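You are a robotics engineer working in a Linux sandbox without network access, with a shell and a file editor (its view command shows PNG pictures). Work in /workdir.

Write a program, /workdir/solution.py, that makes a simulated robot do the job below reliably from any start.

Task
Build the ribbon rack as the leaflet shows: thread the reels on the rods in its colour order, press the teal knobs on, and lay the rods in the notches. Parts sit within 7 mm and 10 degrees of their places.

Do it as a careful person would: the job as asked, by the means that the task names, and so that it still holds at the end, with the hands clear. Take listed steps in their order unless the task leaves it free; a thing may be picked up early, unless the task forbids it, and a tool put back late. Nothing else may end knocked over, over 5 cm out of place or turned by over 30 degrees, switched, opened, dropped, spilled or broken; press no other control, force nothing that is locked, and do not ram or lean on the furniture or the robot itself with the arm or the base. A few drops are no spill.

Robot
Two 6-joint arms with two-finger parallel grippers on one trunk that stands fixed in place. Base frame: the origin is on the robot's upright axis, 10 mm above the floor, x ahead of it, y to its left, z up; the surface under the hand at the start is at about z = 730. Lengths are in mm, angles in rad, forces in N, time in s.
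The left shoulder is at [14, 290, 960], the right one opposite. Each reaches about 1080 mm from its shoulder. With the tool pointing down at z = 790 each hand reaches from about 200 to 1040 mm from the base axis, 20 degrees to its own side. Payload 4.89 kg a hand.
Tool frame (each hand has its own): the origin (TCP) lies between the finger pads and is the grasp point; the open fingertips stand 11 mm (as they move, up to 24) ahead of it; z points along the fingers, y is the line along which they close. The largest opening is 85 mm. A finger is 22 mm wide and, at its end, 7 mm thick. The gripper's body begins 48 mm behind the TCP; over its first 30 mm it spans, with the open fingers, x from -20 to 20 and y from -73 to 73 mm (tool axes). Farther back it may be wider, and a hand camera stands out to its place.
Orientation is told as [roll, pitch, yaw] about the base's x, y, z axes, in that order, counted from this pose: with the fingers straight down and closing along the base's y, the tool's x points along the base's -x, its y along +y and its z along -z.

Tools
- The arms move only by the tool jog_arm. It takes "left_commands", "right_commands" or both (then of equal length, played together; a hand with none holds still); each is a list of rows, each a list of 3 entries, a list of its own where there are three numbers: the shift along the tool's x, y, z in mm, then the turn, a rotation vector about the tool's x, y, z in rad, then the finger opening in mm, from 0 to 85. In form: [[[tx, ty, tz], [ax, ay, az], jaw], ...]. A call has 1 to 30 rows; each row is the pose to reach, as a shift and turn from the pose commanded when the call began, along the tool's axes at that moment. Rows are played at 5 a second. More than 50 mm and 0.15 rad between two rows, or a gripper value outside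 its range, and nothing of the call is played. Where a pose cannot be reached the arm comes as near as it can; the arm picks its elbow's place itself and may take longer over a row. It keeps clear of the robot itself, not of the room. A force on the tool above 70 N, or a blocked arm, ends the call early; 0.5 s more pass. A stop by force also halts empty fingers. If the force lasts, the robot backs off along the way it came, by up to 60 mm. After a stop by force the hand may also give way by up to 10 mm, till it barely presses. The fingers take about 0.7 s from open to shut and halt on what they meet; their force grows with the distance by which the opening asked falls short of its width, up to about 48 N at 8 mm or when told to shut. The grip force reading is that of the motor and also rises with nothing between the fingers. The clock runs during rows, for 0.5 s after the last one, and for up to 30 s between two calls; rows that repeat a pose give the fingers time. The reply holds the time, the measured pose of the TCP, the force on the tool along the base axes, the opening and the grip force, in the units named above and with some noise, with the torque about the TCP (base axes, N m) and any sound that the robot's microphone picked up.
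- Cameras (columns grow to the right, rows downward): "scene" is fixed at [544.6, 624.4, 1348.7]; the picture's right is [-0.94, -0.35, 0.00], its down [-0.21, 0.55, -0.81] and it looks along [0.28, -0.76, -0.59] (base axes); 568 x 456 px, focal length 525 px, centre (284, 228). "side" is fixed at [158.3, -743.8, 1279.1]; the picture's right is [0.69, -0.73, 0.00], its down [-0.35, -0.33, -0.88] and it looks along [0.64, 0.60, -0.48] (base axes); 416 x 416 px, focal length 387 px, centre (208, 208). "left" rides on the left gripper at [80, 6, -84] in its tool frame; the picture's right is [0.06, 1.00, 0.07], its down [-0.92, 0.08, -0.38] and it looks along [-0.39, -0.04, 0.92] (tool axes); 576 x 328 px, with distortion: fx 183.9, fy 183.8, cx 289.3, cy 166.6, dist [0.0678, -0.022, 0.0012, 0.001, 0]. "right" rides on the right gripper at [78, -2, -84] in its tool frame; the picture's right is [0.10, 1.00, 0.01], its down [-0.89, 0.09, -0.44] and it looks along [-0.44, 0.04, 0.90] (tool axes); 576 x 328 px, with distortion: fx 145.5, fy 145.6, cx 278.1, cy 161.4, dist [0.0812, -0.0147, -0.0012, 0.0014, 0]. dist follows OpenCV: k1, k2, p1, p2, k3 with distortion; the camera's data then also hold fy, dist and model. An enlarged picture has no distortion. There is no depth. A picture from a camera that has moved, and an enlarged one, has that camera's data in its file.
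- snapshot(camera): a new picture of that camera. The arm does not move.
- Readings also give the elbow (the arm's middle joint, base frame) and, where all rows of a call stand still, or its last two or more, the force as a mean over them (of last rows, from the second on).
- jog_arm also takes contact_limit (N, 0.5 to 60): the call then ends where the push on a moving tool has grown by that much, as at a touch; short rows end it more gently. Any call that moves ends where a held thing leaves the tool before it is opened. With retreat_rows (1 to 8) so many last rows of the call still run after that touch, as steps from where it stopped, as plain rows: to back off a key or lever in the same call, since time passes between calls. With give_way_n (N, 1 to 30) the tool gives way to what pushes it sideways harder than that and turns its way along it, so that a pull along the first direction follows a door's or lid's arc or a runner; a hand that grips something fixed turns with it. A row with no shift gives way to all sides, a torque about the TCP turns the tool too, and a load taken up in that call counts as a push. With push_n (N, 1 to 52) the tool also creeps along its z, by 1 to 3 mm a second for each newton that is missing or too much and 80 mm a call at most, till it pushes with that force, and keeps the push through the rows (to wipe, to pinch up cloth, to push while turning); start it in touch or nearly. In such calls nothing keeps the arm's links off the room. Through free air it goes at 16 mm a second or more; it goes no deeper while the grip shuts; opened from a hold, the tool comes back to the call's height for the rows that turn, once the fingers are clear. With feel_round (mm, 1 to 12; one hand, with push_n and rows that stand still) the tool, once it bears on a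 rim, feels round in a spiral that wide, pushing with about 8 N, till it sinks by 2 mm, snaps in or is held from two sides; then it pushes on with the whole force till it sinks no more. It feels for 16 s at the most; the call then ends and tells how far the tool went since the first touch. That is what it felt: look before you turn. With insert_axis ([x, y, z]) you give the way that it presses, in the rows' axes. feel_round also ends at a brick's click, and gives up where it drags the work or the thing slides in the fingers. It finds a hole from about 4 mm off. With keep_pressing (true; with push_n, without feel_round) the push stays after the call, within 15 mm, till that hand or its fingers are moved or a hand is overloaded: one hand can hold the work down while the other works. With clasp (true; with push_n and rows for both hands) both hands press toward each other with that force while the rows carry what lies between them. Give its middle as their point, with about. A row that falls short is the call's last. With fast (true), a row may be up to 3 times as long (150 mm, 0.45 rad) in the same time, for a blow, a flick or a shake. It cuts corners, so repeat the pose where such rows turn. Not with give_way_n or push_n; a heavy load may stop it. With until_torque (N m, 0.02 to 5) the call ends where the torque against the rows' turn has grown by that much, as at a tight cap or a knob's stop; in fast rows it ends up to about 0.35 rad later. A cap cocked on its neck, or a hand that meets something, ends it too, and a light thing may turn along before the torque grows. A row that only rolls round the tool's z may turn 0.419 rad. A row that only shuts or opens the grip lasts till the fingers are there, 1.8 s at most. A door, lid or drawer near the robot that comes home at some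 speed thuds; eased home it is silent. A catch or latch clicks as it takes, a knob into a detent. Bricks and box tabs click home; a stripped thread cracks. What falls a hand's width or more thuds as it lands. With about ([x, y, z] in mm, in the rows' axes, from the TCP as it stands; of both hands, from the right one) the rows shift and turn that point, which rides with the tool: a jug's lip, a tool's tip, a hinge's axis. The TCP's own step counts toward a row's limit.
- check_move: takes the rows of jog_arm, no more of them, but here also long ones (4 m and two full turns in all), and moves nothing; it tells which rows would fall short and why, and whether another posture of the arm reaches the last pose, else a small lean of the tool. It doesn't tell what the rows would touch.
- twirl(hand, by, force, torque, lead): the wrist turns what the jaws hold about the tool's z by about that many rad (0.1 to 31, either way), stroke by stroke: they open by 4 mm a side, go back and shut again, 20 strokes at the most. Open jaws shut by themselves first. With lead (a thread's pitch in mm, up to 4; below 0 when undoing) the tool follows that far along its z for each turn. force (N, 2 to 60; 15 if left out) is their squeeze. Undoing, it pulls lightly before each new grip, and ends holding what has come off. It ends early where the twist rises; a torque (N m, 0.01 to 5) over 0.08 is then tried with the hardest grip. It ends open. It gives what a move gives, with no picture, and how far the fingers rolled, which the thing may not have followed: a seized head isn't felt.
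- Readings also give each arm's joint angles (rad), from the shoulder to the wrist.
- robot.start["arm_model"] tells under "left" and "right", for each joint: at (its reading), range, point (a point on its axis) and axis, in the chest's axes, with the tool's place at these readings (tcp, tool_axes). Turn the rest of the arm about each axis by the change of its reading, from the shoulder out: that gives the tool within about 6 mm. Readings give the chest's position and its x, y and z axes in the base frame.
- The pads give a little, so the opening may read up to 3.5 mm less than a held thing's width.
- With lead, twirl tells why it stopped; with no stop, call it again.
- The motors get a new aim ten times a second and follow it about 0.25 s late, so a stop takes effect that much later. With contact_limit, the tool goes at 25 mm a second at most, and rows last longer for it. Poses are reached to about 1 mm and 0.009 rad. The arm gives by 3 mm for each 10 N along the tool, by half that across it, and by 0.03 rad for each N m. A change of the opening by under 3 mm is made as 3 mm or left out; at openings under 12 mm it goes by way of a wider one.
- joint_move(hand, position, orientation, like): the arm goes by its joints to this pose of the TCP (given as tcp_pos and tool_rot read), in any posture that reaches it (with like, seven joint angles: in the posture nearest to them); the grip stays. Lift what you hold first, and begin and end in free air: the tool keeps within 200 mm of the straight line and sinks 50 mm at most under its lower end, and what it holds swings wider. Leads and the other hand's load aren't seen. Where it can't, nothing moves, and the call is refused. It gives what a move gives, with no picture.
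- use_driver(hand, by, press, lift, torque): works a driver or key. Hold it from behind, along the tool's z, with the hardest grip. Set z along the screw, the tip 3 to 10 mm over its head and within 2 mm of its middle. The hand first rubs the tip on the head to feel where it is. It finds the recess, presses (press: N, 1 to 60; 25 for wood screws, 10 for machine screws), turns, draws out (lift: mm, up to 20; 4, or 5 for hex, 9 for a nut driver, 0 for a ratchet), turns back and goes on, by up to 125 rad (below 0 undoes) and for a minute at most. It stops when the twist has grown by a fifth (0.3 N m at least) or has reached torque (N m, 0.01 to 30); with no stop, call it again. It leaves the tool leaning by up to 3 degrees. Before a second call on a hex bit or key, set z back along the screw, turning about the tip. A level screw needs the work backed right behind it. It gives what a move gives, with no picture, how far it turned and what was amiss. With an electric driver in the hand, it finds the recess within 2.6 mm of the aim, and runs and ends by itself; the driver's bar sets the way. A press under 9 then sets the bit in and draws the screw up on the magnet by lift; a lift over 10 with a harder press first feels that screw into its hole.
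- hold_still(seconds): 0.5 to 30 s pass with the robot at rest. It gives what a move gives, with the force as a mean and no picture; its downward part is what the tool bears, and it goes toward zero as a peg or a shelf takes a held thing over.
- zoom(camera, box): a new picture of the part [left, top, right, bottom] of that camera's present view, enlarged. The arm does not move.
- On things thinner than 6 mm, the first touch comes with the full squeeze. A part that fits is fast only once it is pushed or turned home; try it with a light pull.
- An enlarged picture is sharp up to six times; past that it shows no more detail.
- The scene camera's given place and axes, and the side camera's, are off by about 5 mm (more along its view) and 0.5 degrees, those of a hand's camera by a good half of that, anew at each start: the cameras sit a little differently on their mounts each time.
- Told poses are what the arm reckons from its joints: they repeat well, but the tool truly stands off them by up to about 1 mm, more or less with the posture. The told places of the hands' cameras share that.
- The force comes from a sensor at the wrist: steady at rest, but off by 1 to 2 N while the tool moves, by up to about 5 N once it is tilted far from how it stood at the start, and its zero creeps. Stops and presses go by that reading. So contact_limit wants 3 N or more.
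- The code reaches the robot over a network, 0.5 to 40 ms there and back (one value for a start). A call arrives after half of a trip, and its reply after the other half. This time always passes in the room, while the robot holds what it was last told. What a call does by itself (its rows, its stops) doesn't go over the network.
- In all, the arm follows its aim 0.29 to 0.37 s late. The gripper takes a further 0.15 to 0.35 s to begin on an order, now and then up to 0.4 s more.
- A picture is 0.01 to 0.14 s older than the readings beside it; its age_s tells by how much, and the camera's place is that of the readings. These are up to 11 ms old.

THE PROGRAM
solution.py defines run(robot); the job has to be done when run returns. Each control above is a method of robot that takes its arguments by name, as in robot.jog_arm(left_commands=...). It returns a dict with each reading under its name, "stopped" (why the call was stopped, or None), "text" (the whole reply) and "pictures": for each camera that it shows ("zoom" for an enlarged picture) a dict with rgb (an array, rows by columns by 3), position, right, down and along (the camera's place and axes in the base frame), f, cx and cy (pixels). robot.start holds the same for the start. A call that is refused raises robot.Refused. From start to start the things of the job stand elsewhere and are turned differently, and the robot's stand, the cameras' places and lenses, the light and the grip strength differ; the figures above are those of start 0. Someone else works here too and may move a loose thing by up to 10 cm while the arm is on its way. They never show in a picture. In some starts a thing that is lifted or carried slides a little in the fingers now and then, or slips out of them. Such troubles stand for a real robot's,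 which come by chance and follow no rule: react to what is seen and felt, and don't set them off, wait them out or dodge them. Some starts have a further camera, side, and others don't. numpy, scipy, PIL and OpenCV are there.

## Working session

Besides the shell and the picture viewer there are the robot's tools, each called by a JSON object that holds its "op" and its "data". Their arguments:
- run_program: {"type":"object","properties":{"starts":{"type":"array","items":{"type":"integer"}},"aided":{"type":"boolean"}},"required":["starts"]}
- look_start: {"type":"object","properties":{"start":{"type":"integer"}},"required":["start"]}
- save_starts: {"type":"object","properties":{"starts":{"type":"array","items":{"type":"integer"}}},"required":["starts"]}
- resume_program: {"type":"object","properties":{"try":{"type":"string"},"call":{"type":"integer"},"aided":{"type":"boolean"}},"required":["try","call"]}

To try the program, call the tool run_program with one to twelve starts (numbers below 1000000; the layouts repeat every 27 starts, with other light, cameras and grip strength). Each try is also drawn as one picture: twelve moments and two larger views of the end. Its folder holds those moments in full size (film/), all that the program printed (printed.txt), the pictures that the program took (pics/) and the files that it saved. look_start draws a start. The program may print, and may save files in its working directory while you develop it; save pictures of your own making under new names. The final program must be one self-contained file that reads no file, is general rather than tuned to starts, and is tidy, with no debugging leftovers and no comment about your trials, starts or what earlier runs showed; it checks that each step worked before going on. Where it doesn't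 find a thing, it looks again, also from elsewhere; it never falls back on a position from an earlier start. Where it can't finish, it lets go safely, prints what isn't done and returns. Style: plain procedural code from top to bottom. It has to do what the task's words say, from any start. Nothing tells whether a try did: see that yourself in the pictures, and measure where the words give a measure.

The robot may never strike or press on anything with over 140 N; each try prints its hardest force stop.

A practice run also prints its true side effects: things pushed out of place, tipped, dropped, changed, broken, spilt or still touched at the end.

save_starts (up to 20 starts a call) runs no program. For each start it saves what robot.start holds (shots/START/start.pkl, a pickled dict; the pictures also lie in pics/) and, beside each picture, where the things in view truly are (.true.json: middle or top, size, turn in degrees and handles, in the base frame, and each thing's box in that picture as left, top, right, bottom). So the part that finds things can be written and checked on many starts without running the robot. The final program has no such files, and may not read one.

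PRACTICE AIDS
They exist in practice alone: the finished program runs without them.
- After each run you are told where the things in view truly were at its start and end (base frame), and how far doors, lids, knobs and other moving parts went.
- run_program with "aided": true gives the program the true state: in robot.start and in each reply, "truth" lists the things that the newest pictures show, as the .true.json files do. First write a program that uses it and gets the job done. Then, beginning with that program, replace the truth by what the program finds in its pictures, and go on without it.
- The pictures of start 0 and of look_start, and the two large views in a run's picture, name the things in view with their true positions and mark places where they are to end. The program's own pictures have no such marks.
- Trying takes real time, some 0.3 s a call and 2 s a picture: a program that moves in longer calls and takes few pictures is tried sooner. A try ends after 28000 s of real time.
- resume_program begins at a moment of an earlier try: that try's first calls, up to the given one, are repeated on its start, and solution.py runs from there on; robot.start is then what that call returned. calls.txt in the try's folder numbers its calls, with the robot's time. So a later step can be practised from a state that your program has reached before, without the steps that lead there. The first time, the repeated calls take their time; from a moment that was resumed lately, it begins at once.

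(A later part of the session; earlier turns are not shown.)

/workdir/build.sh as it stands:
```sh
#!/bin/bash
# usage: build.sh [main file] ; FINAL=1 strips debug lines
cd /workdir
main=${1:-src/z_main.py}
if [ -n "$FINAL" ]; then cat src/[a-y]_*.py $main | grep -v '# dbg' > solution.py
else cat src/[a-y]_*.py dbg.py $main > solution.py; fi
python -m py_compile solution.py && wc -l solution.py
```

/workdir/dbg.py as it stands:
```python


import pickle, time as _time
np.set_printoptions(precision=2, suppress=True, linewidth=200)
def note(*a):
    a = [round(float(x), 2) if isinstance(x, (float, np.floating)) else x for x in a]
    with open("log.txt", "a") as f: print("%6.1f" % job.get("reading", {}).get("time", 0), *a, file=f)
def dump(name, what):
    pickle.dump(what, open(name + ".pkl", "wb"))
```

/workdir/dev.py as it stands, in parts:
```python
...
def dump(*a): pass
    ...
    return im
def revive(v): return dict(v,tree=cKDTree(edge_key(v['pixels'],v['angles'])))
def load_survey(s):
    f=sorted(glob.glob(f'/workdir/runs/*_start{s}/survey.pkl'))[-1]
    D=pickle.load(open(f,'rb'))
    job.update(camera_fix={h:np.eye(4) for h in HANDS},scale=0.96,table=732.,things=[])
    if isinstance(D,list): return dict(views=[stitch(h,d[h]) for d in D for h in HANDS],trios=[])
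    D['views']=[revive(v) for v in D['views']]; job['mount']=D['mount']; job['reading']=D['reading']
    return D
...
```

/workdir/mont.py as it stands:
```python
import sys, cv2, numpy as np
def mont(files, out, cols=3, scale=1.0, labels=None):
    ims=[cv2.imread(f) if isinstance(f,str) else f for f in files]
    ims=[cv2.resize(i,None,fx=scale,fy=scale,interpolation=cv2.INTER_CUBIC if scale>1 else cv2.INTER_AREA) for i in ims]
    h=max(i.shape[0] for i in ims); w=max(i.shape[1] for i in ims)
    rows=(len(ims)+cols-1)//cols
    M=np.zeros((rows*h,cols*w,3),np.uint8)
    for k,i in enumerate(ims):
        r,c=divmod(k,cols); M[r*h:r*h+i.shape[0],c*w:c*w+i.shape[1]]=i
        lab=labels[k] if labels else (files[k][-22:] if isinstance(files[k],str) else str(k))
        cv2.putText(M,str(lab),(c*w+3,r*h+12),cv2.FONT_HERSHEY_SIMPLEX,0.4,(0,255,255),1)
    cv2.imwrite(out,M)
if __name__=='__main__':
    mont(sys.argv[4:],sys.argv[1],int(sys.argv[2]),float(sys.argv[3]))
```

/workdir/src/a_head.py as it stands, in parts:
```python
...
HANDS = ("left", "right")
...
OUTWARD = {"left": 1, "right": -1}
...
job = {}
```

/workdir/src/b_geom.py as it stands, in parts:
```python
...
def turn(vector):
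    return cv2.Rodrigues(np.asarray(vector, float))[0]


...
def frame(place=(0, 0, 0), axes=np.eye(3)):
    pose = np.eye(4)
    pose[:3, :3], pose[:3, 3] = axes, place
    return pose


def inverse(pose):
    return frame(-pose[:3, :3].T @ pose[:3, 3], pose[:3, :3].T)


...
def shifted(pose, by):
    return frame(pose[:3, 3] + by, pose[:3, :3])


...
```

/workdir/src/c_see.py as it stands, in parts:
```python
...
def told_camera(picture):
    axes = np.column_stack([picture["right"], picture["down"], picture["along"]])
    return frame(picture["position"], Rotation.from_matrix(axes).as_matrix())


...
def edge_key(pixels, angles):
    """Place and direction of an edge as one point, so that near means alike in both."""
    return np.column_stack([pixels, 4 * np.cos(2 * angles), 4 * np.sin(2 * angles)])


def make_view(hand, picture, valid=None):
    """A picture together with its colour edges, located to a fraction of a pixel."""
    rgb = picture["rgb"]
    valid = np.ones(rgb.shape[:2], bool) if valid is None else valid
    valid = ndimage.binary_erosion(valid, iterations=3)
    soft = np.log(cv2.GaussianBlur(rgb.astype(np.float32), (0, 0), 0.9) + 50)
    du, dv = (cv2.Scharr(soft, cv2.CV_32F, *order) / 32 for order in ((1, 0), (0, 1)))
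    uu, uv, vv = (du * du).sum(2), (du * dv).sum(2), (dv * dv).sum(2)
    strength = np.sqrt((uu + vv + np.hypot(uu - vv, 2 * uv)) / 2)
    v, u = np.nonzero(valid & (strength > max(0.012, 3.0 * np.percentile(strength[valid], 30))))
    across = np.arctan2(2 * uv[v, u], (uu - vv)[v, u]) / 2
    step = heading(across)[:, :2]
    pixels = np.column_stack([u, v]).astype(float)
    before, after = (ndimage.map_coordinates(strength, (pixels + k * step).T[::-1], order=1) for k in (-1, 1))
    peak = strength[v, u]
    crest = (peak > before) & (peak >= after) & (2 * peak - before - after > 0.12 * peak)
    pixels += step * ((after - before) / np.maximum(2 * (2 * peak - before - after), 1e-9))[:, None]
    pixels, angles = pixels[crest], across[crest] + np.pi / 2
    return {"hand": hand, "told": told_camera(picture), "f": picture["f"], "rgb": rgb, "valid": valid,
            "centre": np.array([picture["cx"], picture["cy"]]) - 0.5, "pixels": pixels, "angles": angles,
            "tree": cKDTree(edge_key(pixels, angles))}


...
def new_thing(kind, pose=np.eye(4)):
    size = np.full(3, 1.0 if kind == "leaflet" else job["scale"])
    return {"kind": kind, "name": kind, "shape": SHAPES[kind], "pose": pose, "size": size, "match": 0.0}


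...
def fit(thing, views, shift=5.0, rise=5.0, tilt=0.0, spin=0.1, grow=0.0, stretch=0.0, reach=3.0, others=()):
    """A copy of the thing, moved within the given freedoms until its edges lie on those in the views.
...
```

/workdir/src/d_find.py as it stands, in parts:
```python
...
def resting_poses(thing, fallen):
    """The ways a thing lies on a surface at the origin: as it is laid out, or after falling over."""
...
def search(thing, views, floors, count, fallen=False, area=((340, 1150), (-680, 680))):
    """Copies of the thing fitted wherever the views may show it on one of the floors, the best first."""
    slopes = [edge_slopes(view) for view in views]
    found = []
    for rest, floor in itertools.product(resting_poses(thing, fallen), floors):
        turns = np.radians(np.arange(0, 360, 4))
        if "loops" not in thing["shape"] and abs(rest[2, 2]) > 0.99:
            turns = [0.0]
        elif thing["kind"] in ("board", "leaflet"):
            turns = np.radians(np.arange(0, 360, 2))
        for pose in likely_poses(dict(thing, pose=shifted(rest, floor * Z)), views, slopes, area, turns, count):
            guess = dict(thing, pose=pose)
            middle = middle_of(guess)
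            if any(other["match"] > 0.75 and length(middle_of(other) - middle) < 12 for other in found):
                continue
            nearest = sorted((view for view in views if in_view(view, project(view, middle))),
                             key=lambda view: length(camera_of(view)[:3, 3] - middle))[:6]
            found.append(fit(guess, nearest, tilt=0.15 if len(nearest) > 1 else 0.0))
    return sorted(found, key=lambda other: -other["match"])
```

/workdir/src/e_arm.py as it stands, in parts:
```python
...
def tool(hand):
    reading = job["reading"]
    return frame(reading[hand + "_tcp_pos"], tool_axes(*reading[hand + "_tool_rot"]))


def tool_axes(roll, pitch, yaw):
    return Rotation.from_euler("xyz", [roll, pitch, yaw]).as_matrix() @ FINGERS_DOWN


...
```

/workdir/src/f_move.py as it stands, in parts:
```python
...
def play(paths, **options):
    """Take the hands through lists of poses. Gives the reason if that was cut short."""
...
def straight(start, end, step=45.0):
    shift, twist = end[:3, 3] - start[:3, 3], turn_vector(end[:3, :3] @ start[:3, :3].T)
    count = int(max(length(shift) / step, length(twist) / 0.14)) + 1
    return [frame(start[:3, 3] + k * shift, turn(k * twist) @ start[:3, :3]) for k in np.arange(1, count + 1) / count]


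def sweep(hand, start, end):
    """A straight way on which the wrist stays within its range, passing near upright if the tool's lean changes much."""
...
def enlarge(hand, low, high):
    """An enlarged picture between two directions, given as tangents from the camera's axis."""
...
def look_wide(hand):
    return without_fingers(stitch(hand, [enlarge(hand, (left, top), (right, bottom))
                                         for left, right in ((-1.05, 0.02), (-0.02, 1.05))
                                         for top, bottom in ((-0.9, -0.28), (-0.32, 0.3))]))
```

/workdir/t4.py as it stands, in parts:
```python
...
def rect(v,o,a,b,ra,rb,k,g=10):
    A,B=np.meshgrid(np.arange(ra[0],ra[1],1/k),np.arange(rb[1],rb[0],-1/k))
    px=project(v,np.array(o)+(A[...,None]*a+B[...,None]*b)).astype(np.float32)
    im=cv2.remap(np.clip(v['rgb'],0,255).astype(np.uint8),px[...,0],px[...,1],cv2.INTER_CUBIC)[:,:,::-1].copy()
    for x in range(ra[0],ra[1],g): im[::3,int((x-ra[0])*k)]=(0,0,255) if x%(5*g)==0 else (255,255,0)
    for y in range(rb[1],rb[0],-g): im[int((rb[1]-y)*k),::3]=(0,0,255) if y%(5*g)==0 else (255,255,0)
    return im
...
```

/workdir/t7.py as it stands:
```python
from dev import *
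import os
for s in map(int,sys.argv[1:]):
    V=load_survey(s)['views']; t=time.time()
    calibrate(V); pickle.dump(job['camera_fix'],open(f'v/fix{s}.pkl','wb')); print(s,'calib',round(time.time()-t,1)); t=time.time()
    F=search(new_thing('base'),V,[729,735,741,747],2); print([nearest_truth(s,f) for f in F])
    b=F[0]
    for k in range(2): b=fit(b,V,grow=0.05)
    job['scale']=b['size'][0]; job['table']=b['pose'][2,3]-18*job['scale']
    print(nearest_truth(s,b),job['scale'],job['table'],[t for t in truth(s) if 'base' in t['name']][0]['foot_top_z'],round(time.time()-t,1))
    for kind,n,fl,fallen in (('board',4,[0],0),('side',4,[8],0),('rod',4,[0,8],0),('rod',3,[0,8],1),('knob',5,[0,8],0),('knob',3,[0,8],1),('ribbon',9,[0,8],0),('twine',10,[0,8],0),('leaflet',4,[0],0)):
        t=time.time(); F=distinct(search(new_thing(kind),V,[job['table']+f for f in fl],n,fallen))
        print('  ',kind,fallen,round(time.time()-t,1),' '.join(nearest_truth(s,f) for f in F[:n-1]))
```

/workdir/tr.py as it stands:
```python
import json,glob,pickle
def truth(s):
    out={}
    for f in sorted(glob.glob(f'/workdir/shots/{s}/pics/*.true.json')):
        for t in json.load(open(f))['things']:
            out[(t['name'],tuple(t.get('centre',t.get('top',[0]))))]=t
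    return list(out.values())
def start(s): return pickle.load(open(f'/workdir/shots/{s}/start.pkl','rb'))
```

View /workdir/v/a.png

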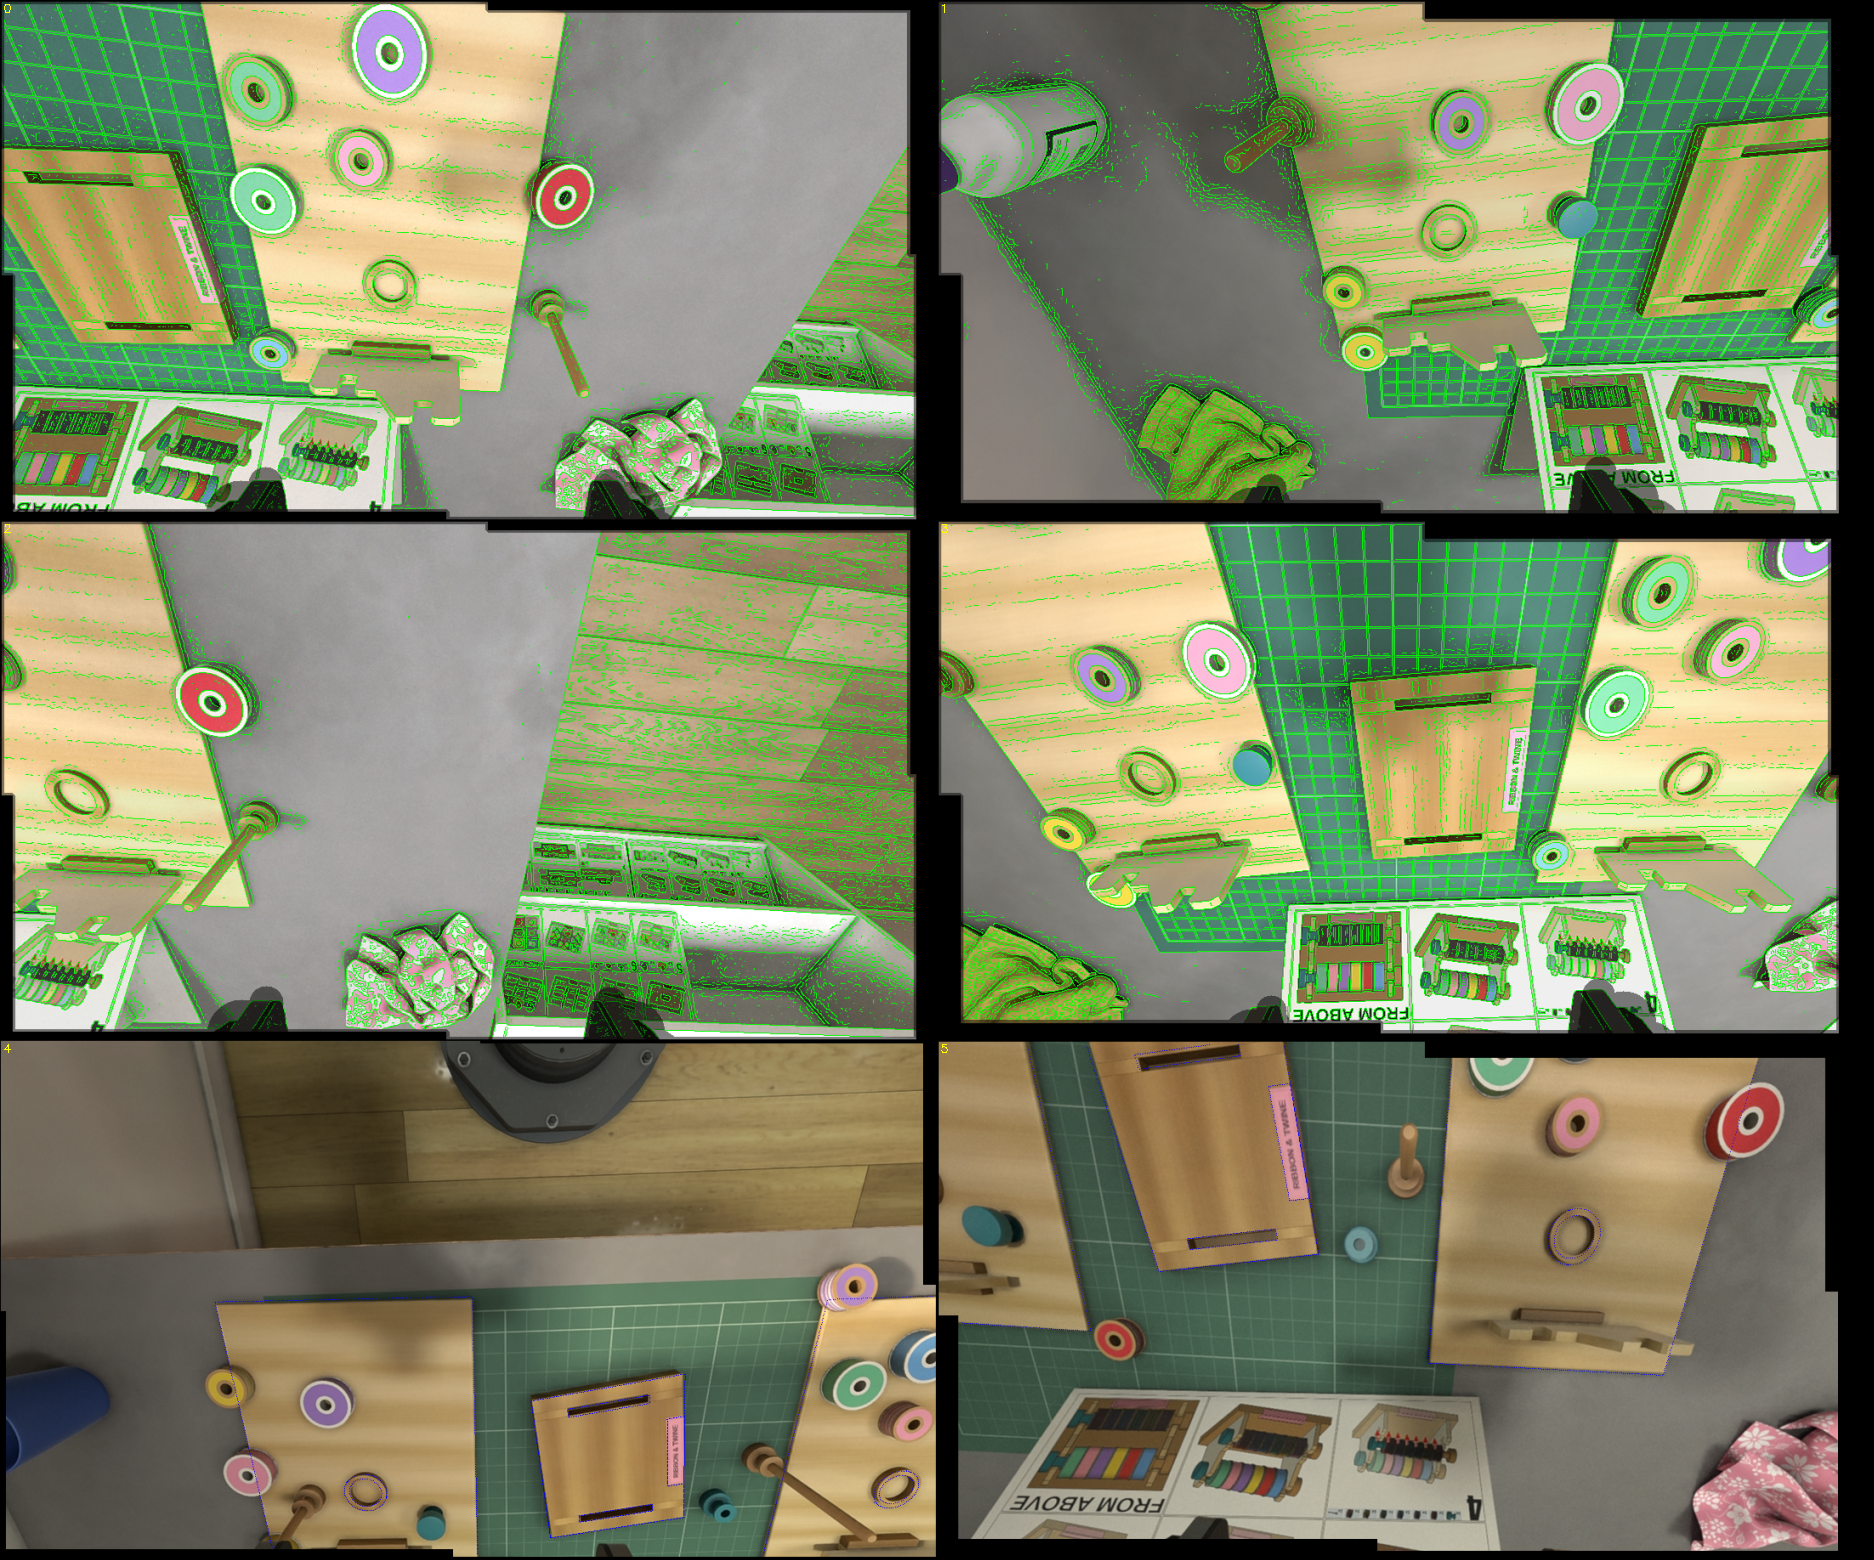

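```bash
cd /workdir && python - <<'E'
from dev import *
D=load_survey(2); V=D['views']
v=V[6]; print(v['rgb'][100,196:218,0]); print(v['rgb'][100,196:218,2]); print(v['rgb'][205,195:225,1])
v=V[5]; print(v['rgb'][30,372:400,0]); print(v['rgb'][300,150:200,1].std())
for s in (9,13,14):
    V=load_survey(s)['views']; print(s,[len(v['pixels']) for v in V[:4]],[v['f'] for v in V[:2]])
E
```

```text
[124 118 116 101  80  75  80  92 101 110 114 116 118 121 123 125 126 125 129 133 131 133]
[ 70  68  72  72  67  71  78  88  98 108 110 111 114 117 120 120 121 121 125 129 128 129]
[177 178 179 179 176 174 175 170 166 163 156 202 238 239 237 239 215 113  74  71  71  71  69  70  71  73  73  68  70  72]
[ 75  73  71  69  67  65  63  62  55  77 138 150 150 151 152 151 152 153 154 155 156 156 156 156 158 160 160 162]
1.7928747864811976
9 [48814, 56345, 48509, 50041] [476.4, 491.4]
13 [50014, 54096, 51239, 51187] [466.1, 508.6]
14 [61817, 50126, 56822, 42391] [517.2, 479.1]
```

```bash
cd /workdir && python - <<'E'
s=open('src/c_see.py').read()
s=s.replace("""    v, u = np.nonzero(valid & (strength > max(0.012, 3.0 * np.percentile(strength[valid], 30))))
""","""    grain = max(0.012, 3.0 * np.percentile(strength[valid], 30))
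    v, u = np.nonzero(valid & (strength > np.maximum(grain, 0.2 * cv2.dilate(strength, np.ones((7, 7))))))
""")
open('src/c_see.py','w').write(s)
s=open('src/d_find.py').read()
s=s.replace("""            found.append(fit(guess, nearest, tilt=0.15 if len(nearest) > 1 else 0.0))
""","""            may_lean = len(nearest) > 1 and thing["kind"] not in ("base", "board", "leaflet")
            found.append(fit(guess, nearest, shift=15, rise=15, tilt=0.2 * may_lean))
""")
open('src/d_find.py','w').write(s)
s=open('dev.py').read()
s=s.replace("def revive(v): return dict(v,tree=cKDTree(edge_key(v['pixels'],v['angles'])))","""def revive(v):
    T=v['told']; w=make_view(v['hand'],dict(rgb=v['rgb'],f=v['f'],cx=v['centre'][0]+.5,cy=v['centre'][1]+.5,position=T[:3,3],right=T[:3,0],down=T[:3,1],along=T[:3,2]),ndimage.binary_dilation(v['valid'],iterations=3))
    return dict(w,valid=v['valid'])""")
open('dev.py','w').write(s)
E
python t7.py 17 2 14 3 7 9 13 0
```

```text
calibrated 13 66 0.1 [-4.07 -1.76  6.    1.48  0.94  2.54  2.56 -2.63 -3.37 -0.92 -1.42  0.01]
17 calib 3.7
['0.45:ba6', '0.42:ba8', '0.36:ba23', '0.34:ba26', '0.31@606,31,759', '0.31@588,28,760', '0.28@609,-53,765', '0.24@607,52,764']
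0.80:ba9 0.9457873236411087 732.8550260388394 [733.0, 750.0] 1.5
   board 0 0.7 0.56@664,281,745 0.48@675,-273,744 0.24@832,-161,743
   side 0 0.8 0.78:si1 0.77:si1 0.34@489,-595,795
   rod 0 1.7 0.85:ro1 0.78:ro1 0.19@386,-67,804
   rod 1 2.0 0.53@412,-525,782 0.43@607,-9,750
   knob 0 0.5 0.86@743,-203,752 0.41:re1 0.39:re8 0.39@721,-331,746
   knob 1 2.5 0.75@726,101,747 0.71@671,135,746
   ribbon 0 0.8 0.93:re1 0.92:re2 0.85:re1 0.83:re2 0.83@588,195,749 0.80:re1 0.41:re1 0.34:re2
   twine 0 0.9 0.88:re1 0.83:re0 0.81:re0 0.79:re1 0.65:re1 0.58:re3 0.36:re1 0.32:re1 0.31@704,280,741
   leaflet 0 1.0 0.54@616,-603,860 0.37@581,-599,867 0.25@556,-604,864
calibrated 14 47 0.12 [ 1.06 -1.81 -1.51  3.45  0.5   4.77  3.12 -1.87  0.12  5.   -1.05  0.59]
2 calib 3.6
['0.45:ba11', '0.42@718,-104,746', '0.42@716,-143,745', '0.42:ba20', '0.34@885,-173,749', '0.26@962,-416,757', '0.24@874,-203,751', '0.23:re19']
0.53:ba10 0.9650068325713722 745.6733585208043 [745.0, 763.0] 1.6
   board 0 0.7 0.42@801,-132,755
   side 0 1.0 0.53:si0 0.45:si4 0.39@475,605,803
   rod 0 1.5 0.77:ro3 0.72:ro2 0.21@475,645,823
   rod 1 2.0 0.46@904,-155,764 0.41@364,8,784
   knob 0 0.5 0.68@812,-295,767 0.68@636,154,758 0.35:re12 0.33:re7
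   knob 1 2.5 0.63@727,-523,767 0.62@878,265,760
   ribbon 0 0.8 0.71:re1 0.66@785,16,763 0.65:re2 0.64:re3 0.62:re2 0.52:re1 0.44:re2 0.36@823,-402,753
   twine 0 0.8 0.78:re1 0.71:re1 0.64:re1 0.62:re1 0.62:re1 0.58:re1 0.32:re1 0.30@785,16,763 0.30@821,-398,761
   leaflet 0 1.0 0.26@576,-13,878 0.23@577,52,883 0.20@580,95,876
calibrated 11 39 0.08 [ 1.98 -1.48 -2.19  1.42  6.63 -5.86  1.02 -2.09  4.84 -0.05 -1.89 -1.92]
14 calib 3.1
['0.55:ba17', '0.51:ba17', '0.36@635,94,764', '0.35@616,95,764', '0.33@621,40,761', '0.32@619,58,761', '0.25@649,-242,744', '0.22@644,-221,745']
0.57:ba16 0.9640846314130492 735.8200278921756 [735.0, 753.0] 1.5
   board 0 0.7 0.36@710,71,744 0.31@728,323,747 0.26@520,429,748
   side 0 0.8 0.60@443,596,800 0.41@444,565,793 0.26@448,535,794
   rod 0 1.3 0.77:ro2 0.33@444,585,809 0.26@440,626,807
   rod 1 2.0 0.51@718,122,754 0.45@745,136,754
   knob 0 0.5 0.76@596,214,749 0.45@766,385,751 0.43:re0 0.41:re2
   knob 1 2.2 0.67@766,385,757 0.58@782,-75,757
   ribbon 0 0.8 0.83@597,469,753 0.83:re1 0.79:re1 0.70:re1 0.62:re2 0.61:re1 0.40:re1 0.36:re3
   twine 0 0.8 0.72:re1 0.68:re3 0.65:re1 0.58:re1 0.43:re3 0.33@596,470,753 0.31@737,360,745 0.30:re2 0.30:re3
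   leaflet 0 1.0 0.41@526,-596,869 0.39@481,-599,868 0.09@487,354,868
calibrated 12 61 0.13 [ 0.19 -0.97 -1.24  1.82  3.02 -3.16  0.72 -4.87  7.51  6.8   1.44  1.01]
3 calib 3.7
['0.42@579,-14,765', '0.41:ba9', '0.36@584,-35,744', '0.35@586,-55,742', '0.34@577,23,764', '0.33@601,-20,752', '0.30:ba6', '0.24@577,24,759']
0.34@580,-14,764 0.9699252137752594 746.5481288087167 [739.0, 756.0] 1.4
   board 0 0.7 0.25@632,276,757 0.20@529,198,758 0.17@742,-303,758
   side 0 0.8 0.39@447,6,807 0.35@502,-584,802 0.24:si9
   rod 0 1.5 0.61:ro2 0.20@491,-500,821 0.19@487,-463,828
   rod 1 1.8 0.66@428,-535,766 0.38@362,15,764
   knob 0 0.5 0.47@640,-310,760 0.42@636,191,759 0.40:re6 0.34:re9
   knob 1 2.2 0.49@765,-279,760 0.46:re9
   ribbon 0 0.8 0.54:re2 0.50:re2 0.37:re7 0.37:re3 0.33:re1 0.31:re8 0.29:re1 0.29:re2
   twine 0 0.8 0.58:re1 0.57:re2 0.55:re2 0.52:re3 0.49:re1 0.47:re2 0.45:re2 0.43:re1 0.40:re1
   leaflet 0 1.0 0.82@723,-592,878 0.80@696,-595,878 0.50@664,-586,899
calibrated 12 56 0.1 [-1.47 -1.1   2.3   1.23 -2.56  4.37  0.61  0.11 -1.58 -6.81  2.63 -8.79]
7 calib 3.0
['0.55:ba9', '0.54:ba9', '0.38@731,70,743', '0.38:ba16', '0.37@556,73,746', '0.34:ba4', '0.29@553,86,765', '0.27@499,-35,752']
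0.86:ba9 0.9788098592439607 742.9802700463215 [743.0, 761.0] 1.5
   board 0 0.7 0.58@664,-231,756 0.41@620,307,755
   side 0 0.8 0.81:si0 0.77:si2 0.21@493,-189,804
   rod 0 1.4 0.85:ro1 0.15@486,-570,833 0.13@485,-543,841
   rod 1 2.0 0.72:ro1 0.41@842,121,754
   knob 0 0.4 0.86@553,-250,765 0.78@660,214,764 0.46:re5 0.43:re1
   knob 1 2.1 0.70@674,359,764 0.34:re6
   ribbon 0 0.7 0.94:re0 0.91:re1 0.90:re1 0.88:re2 0.83:re1 0.75@780,311,759 0.41:re1 0.38@703,-226,752
   twine 0 0.7 0.93:re1 0.92:re0 0.91:re1 0.85:re2 0.83:re1 0.76:re2 0.32:re2 0.31:re1 0.31@660,308,752
   leaflet 0 1.0 0.48@520,-591,875 0.43@450,-600,877
calibrated 13 50 0.11 [ 1.26 -3.13 -0.19 -1.05 -4.35  1.54  1.11 -1.06 -0.41 -5.75 -1.18 -7.51]
9 calib 3.1
['0.77:ba8', '0.47:ba25', '0.45:ba22', '0.43@528,-51,765', '0.41@527,-10,759', '0.41@547,-50,764', '0.35@543,-9,759']
0.90:ba9 0.9541021104945571 733.4369675745377 [733.0, 750.0] 1.4
   board 0 0.7 0.63:re29 0.60@582,298,745
   side 0 0.8 0.73:si1 0.21@454,-9,791 0.21@450,89,790
   rod 0 1.5 0.77:ro1 0.75:ro0 0.24@459,-20,805
   rod 1 1.9 0.38@397,-62,768 0.37@647,-17,751
   knob 0 0.5 0.77@577,249,753 0.71@621,-108,746 0.49:re4 0.40:re3
   knob 1 2.1 0.66@522,190,754 0.61@665,-191,755
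   ribbon 0 0.7 0.88:re0 0.85:re1 0.84@443,408,741 0.80:re1 0.75:re1 0.75:re1 0.35:re2 0.34@660,-245,740
   twine 0 0.8 0.85:re1 0.82:re1 0.81:re1 0.73:re0 0.66:re1 0.56:re0 0.37:re1 0.36:re2 0.35@443,409,743
   leaflet 0 0.9 0.36@594,-589,866 0.35@387,-596,859
calibrated 13 56 0.12 [-1.72  2.39  1.69  5.81  5.42  3.48  2.53  0.37 -2.55 -1.3   1.83  5.79]
13 calib 3.3
['0.39@672,-15,764', '0.36:ba9', '0.31@673,7,758', '0.31@876,10,747', '0.30@671,43,757', '0.28@673,29,753', '0.27@669,22,764', '0.22@670,63,753']
0.32@672,-15,764 0.9603389940032366 746.5012773397285 [730.0, 748.0] 1.5
   board 0 0.7 0.21:re13 0.20@737,-290,758 0.16@685,-197,758
   side 0 0.8 0.36:si10 0.32:si12 0.29@469,46,806
   rod 0 1.4 0.76:ro1 0.18@381,73,819 0.17@461,108,821
   rod 1 1.9 0.71@418,-533,793 0.29@959,-215,766
   knob 0 0.4 0.85@808,359,750 0.38:re13 0.25@706,155,757 0.23@548,352,768
   knob 1 2.0 0.54@375,-539,752 0.48@473,594,776
   ribbon 0 0.7 0.70:re2 0.70:re1 0.68@870,-354,749 0.57:re2 0.57:re2 0.40:re7 0.28:re7 0.27:re8
   twine 0 0.8 0.70:re2 0.47:re5 0.37:re6 0.34:re7 0.34:re4 0.33:re15 0.29:re9 0.28:re8 0.27@865,-354,763
   leaflet 0 1.0 0.29@573,-46,879 0.22@551,-11,881 0.20@558,-79,878
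calibrated 16 89 0.1 [-1.84 -3.5  -5.59  2.91 -0.39 -2.13 -0.28 -0.6  -0.24  3.44  7.29 -2.2 ]
0 calib 3.9
['0.96:ba8', '0.58:ba22', '0.48:ba25', '0.35@852,-98,759', '0.34@850,-116,759', '0.33@883,-125,765', '0.27@927,-239,765']
0.96:ba8 0.9606291809529499 730.0453517970031 [730.0, 748.0] 1.5
   board 0 0.7 0.60@762,-412,742 0.53@832,134,742 0.52:ba23
   side 0 1.0 0.80:si1 0.80:si0 0.34@522,-644,785
   rod 0 1.6 0.87:ro1 0.85:ro1 0.32@508,-563,808
   rod 1 1.9 0.40@852,-144,749 0.39@571,-54,758
   knob 0 0.5 0.86@593,-353,744 0.79@838,109,751 0.54:re4 0.44:re3
   knob 1 2.3 0.76@742,-554,744 0.73@831,160,751
   ribbon 0 0.8 0.94:re1 0.92:re1 0.88@709,-344,746 0.85:re1 0.85:re1 0.75:re1 0.43:re1 0.42:re1
   twine 0 0.8 0.96:re1 0.94:re1 0.91:re1 0.89:re1 0.84:re1 0.81:re1 0.34:re0 0.33:re1 0.32@795,-418,738
   leaflet 0 0.9 0.41@597,-19,851 0.38@601,26,851 0.28@592,-55,856
```

```bash
cd /workdir && python - <<'E'
from dev import *
from t4 import rect
ims=[]
for s,guess in ((0,(981.5,-226.8,-5)),):
    V=load_survey(s)['views']; job['camera_fix']=pickle.load(open(f'v/fix{s}.pkl','rb'))
    L=new_thing('leaflet'); L['pose']=frame([guess[0],guess[1],730.8],turn(np.radians(guess[2])*Z))@resting_poses(L,False)[0]
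    for k in range(3): L=fit(L,V,reach=6,tilt=0.02,grow=0.02); print(L['match'],L['size'],L['pose'])
    import glob
    for f in ['runs/003_start0/pics/011_zoom']:
        p=json.load(open(f+'.json')); p['rgb']=cv2.imread(f+'.png')[:,:,::-1]; print({k:v for k,v in p.items() if k!='rgb'})
    T=L['pose']
    for v in (V[3],V[5]): ims.append(rect(v,T[:3,3],T[:3,0],T[:3,1],(-200,200),(-20,290),3,50))
mont(ims,'v/a.png',1,1)
E
```

```text
0.5452729693741678 [1. 1. 1.] [[  -0.07    0.51   -0.86  984.58]
 [  -1.     -0.05    0.06 -227.04]
 [  -0.01    0.86    0.51  739.16]
 [   0.      0.      0.      1.  ]]
0.5649566955363091 [1. 1. 1.] [[  -0.07    0.52   -0.85  984.93]
 [  -1.     -0.05    0.05 -227.  ]
 [  -0.01    0.85    0.52  738.77]
 [   0.      0.      0.      1.  ]]
0.5700996677740864 [1. 1. 1.] [[  -0.07    0.52   -0.85  985.12]
 [  -1.     -0.05    0.05 -227.09]
 [  -0.02    0.85    0.52  738.45]
 [   0.      0.      0.      1.  ]]
{'position': [746.4, -141.8, 995.0], 'right': [-0.0721, 0.9951, -0.0672], 'down': [0.3971, 0.0904, 0.9132], 'along': [0.9149, 0.0392, -0.4018], 'f': 235.0, 'cx': 278.9, 'cy': 186.8, 'age_s': 0.035}
```

View /workdir/v/a.png

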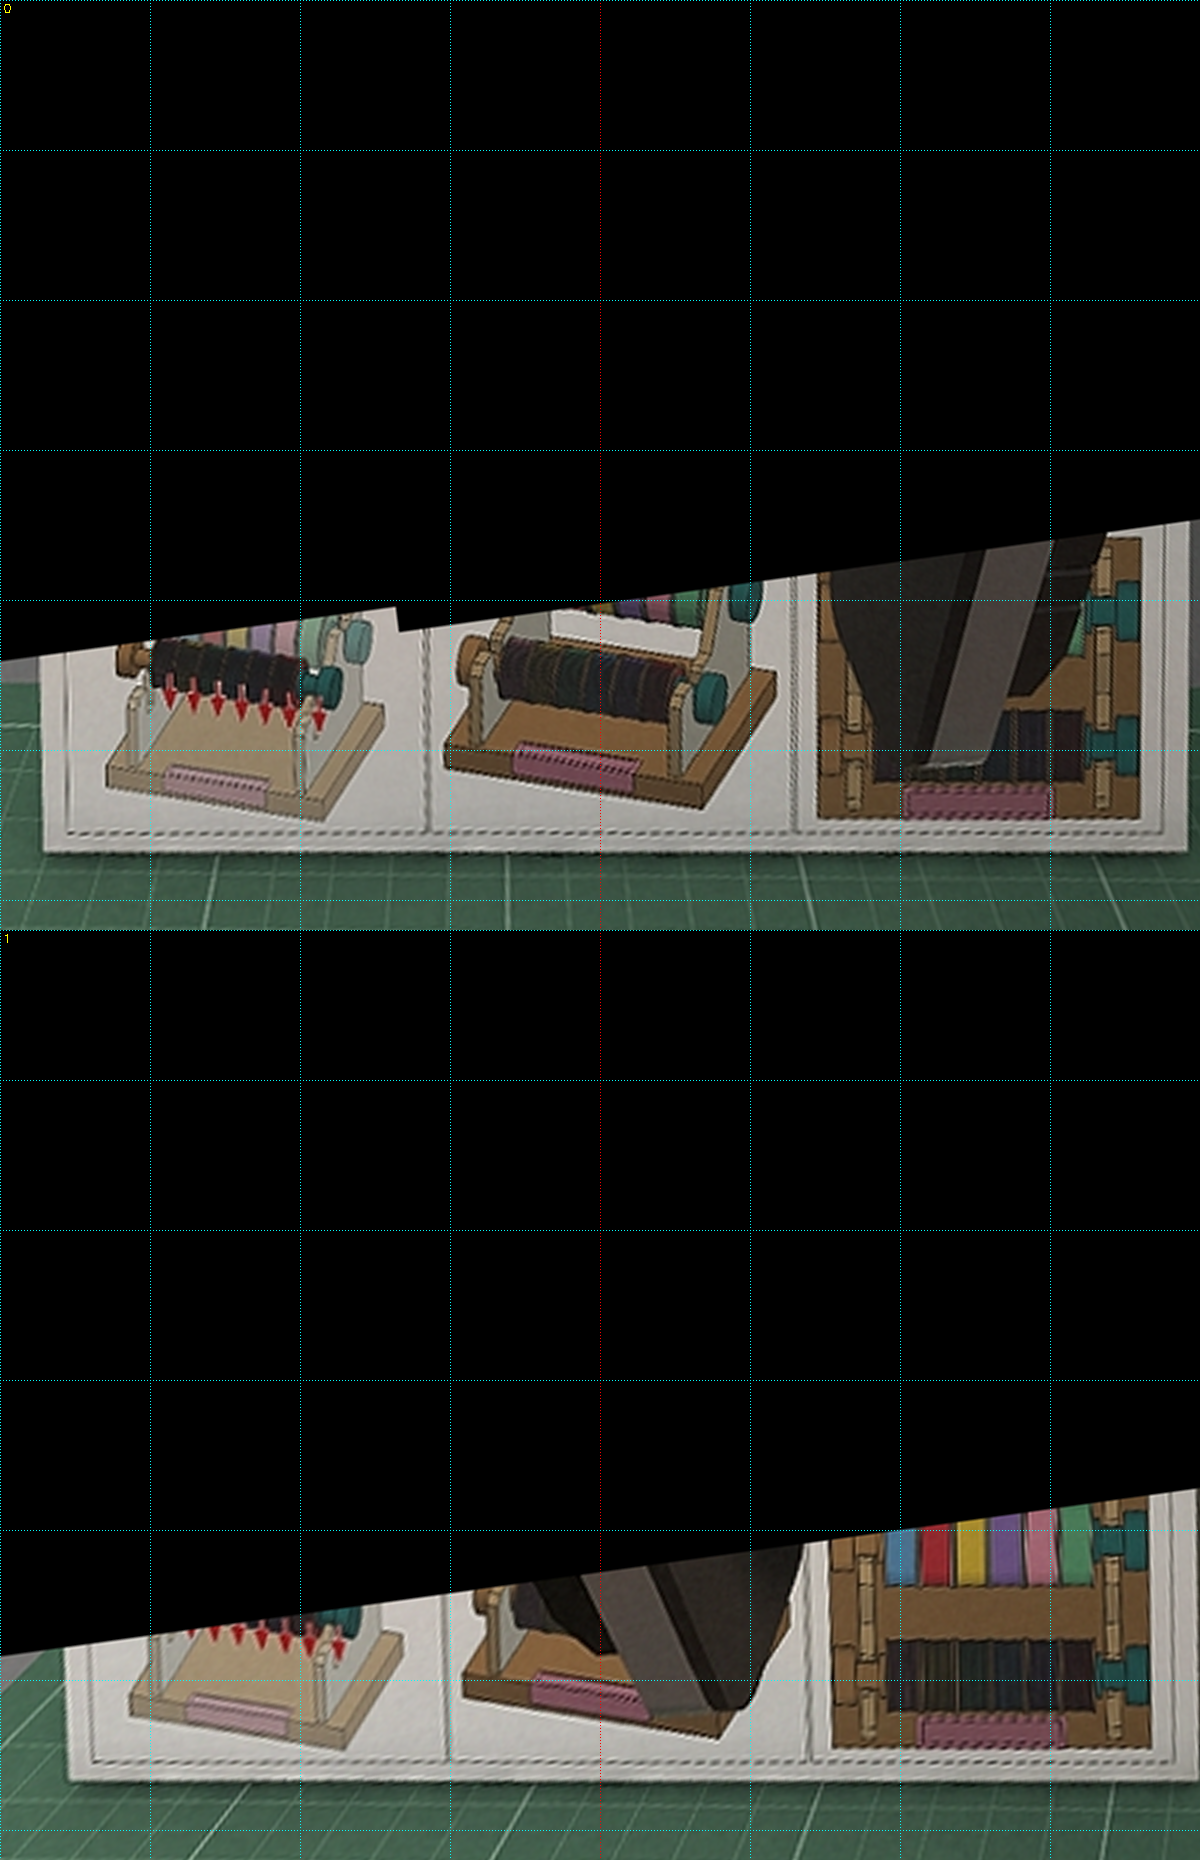

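```bash
cd /workdir && cat > m_survey.py <<'E'

def run(robot):
    job.update(robot=robot, reading=robot.start, lens=robot.start["pictures"], opening={h:85 for h in HANDS}, camera_fix={h:np.eye(4) for h in HANDS})
    job["mount"] = {h: inverse(tool(h)) @ told_camera(job["lens"][h]) for h in HANDS}
    views=[];trios=[]
    play({h: straight(tool(h), shifted(tool(h), (1080-tool(h)[2,3])*Z)) for h in HANDS})
    for x,y,apart,pitch,yaw in ((540,140,300,0,0),(540,-140,300,0,0),(790,-140,300,-0.25,0),(790,140,300,-0.25,0),(690,0,300,0,-1.9),(690,0,300,-0.45,0),(690,0,300,0,1.9),(580,0,170,-1.3,0)):
        goals={h:frame((x,y+apart*OUTWARD[h],1070),tool_axes(0,pitch,yaw)) for h in HANDS}
        play({h:sweep(h,tool(h),goals[h])+[goals[h]] for h in HANDS})
        views+=[look_wide(h) for h in HANDS]
        if y:
            tr={h:[] for h in HANDS}
            for step in (0,20,30):
                if step: play({h:2*[shifted(tool(h),-np.sign(y)*step*(tool(h)@job["mount"][h])[:3,0])] for h in HANDS})
                for h in HANDS: tr[h].append(enlarge(h,(-1.2,-0.75),(1.2,0.6)))
            trios+=list(tr.items())
    dump('survey',dict(views=[{k:v for k,v in w.items() if k not in('tree','pixels','angles')} for w in views],trios=trios,mount=job['mount'],reading={k:v for k,v in job['reading'].items()}))
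E
./build.sh m_survey.py
```

```text
671 solution.py
```

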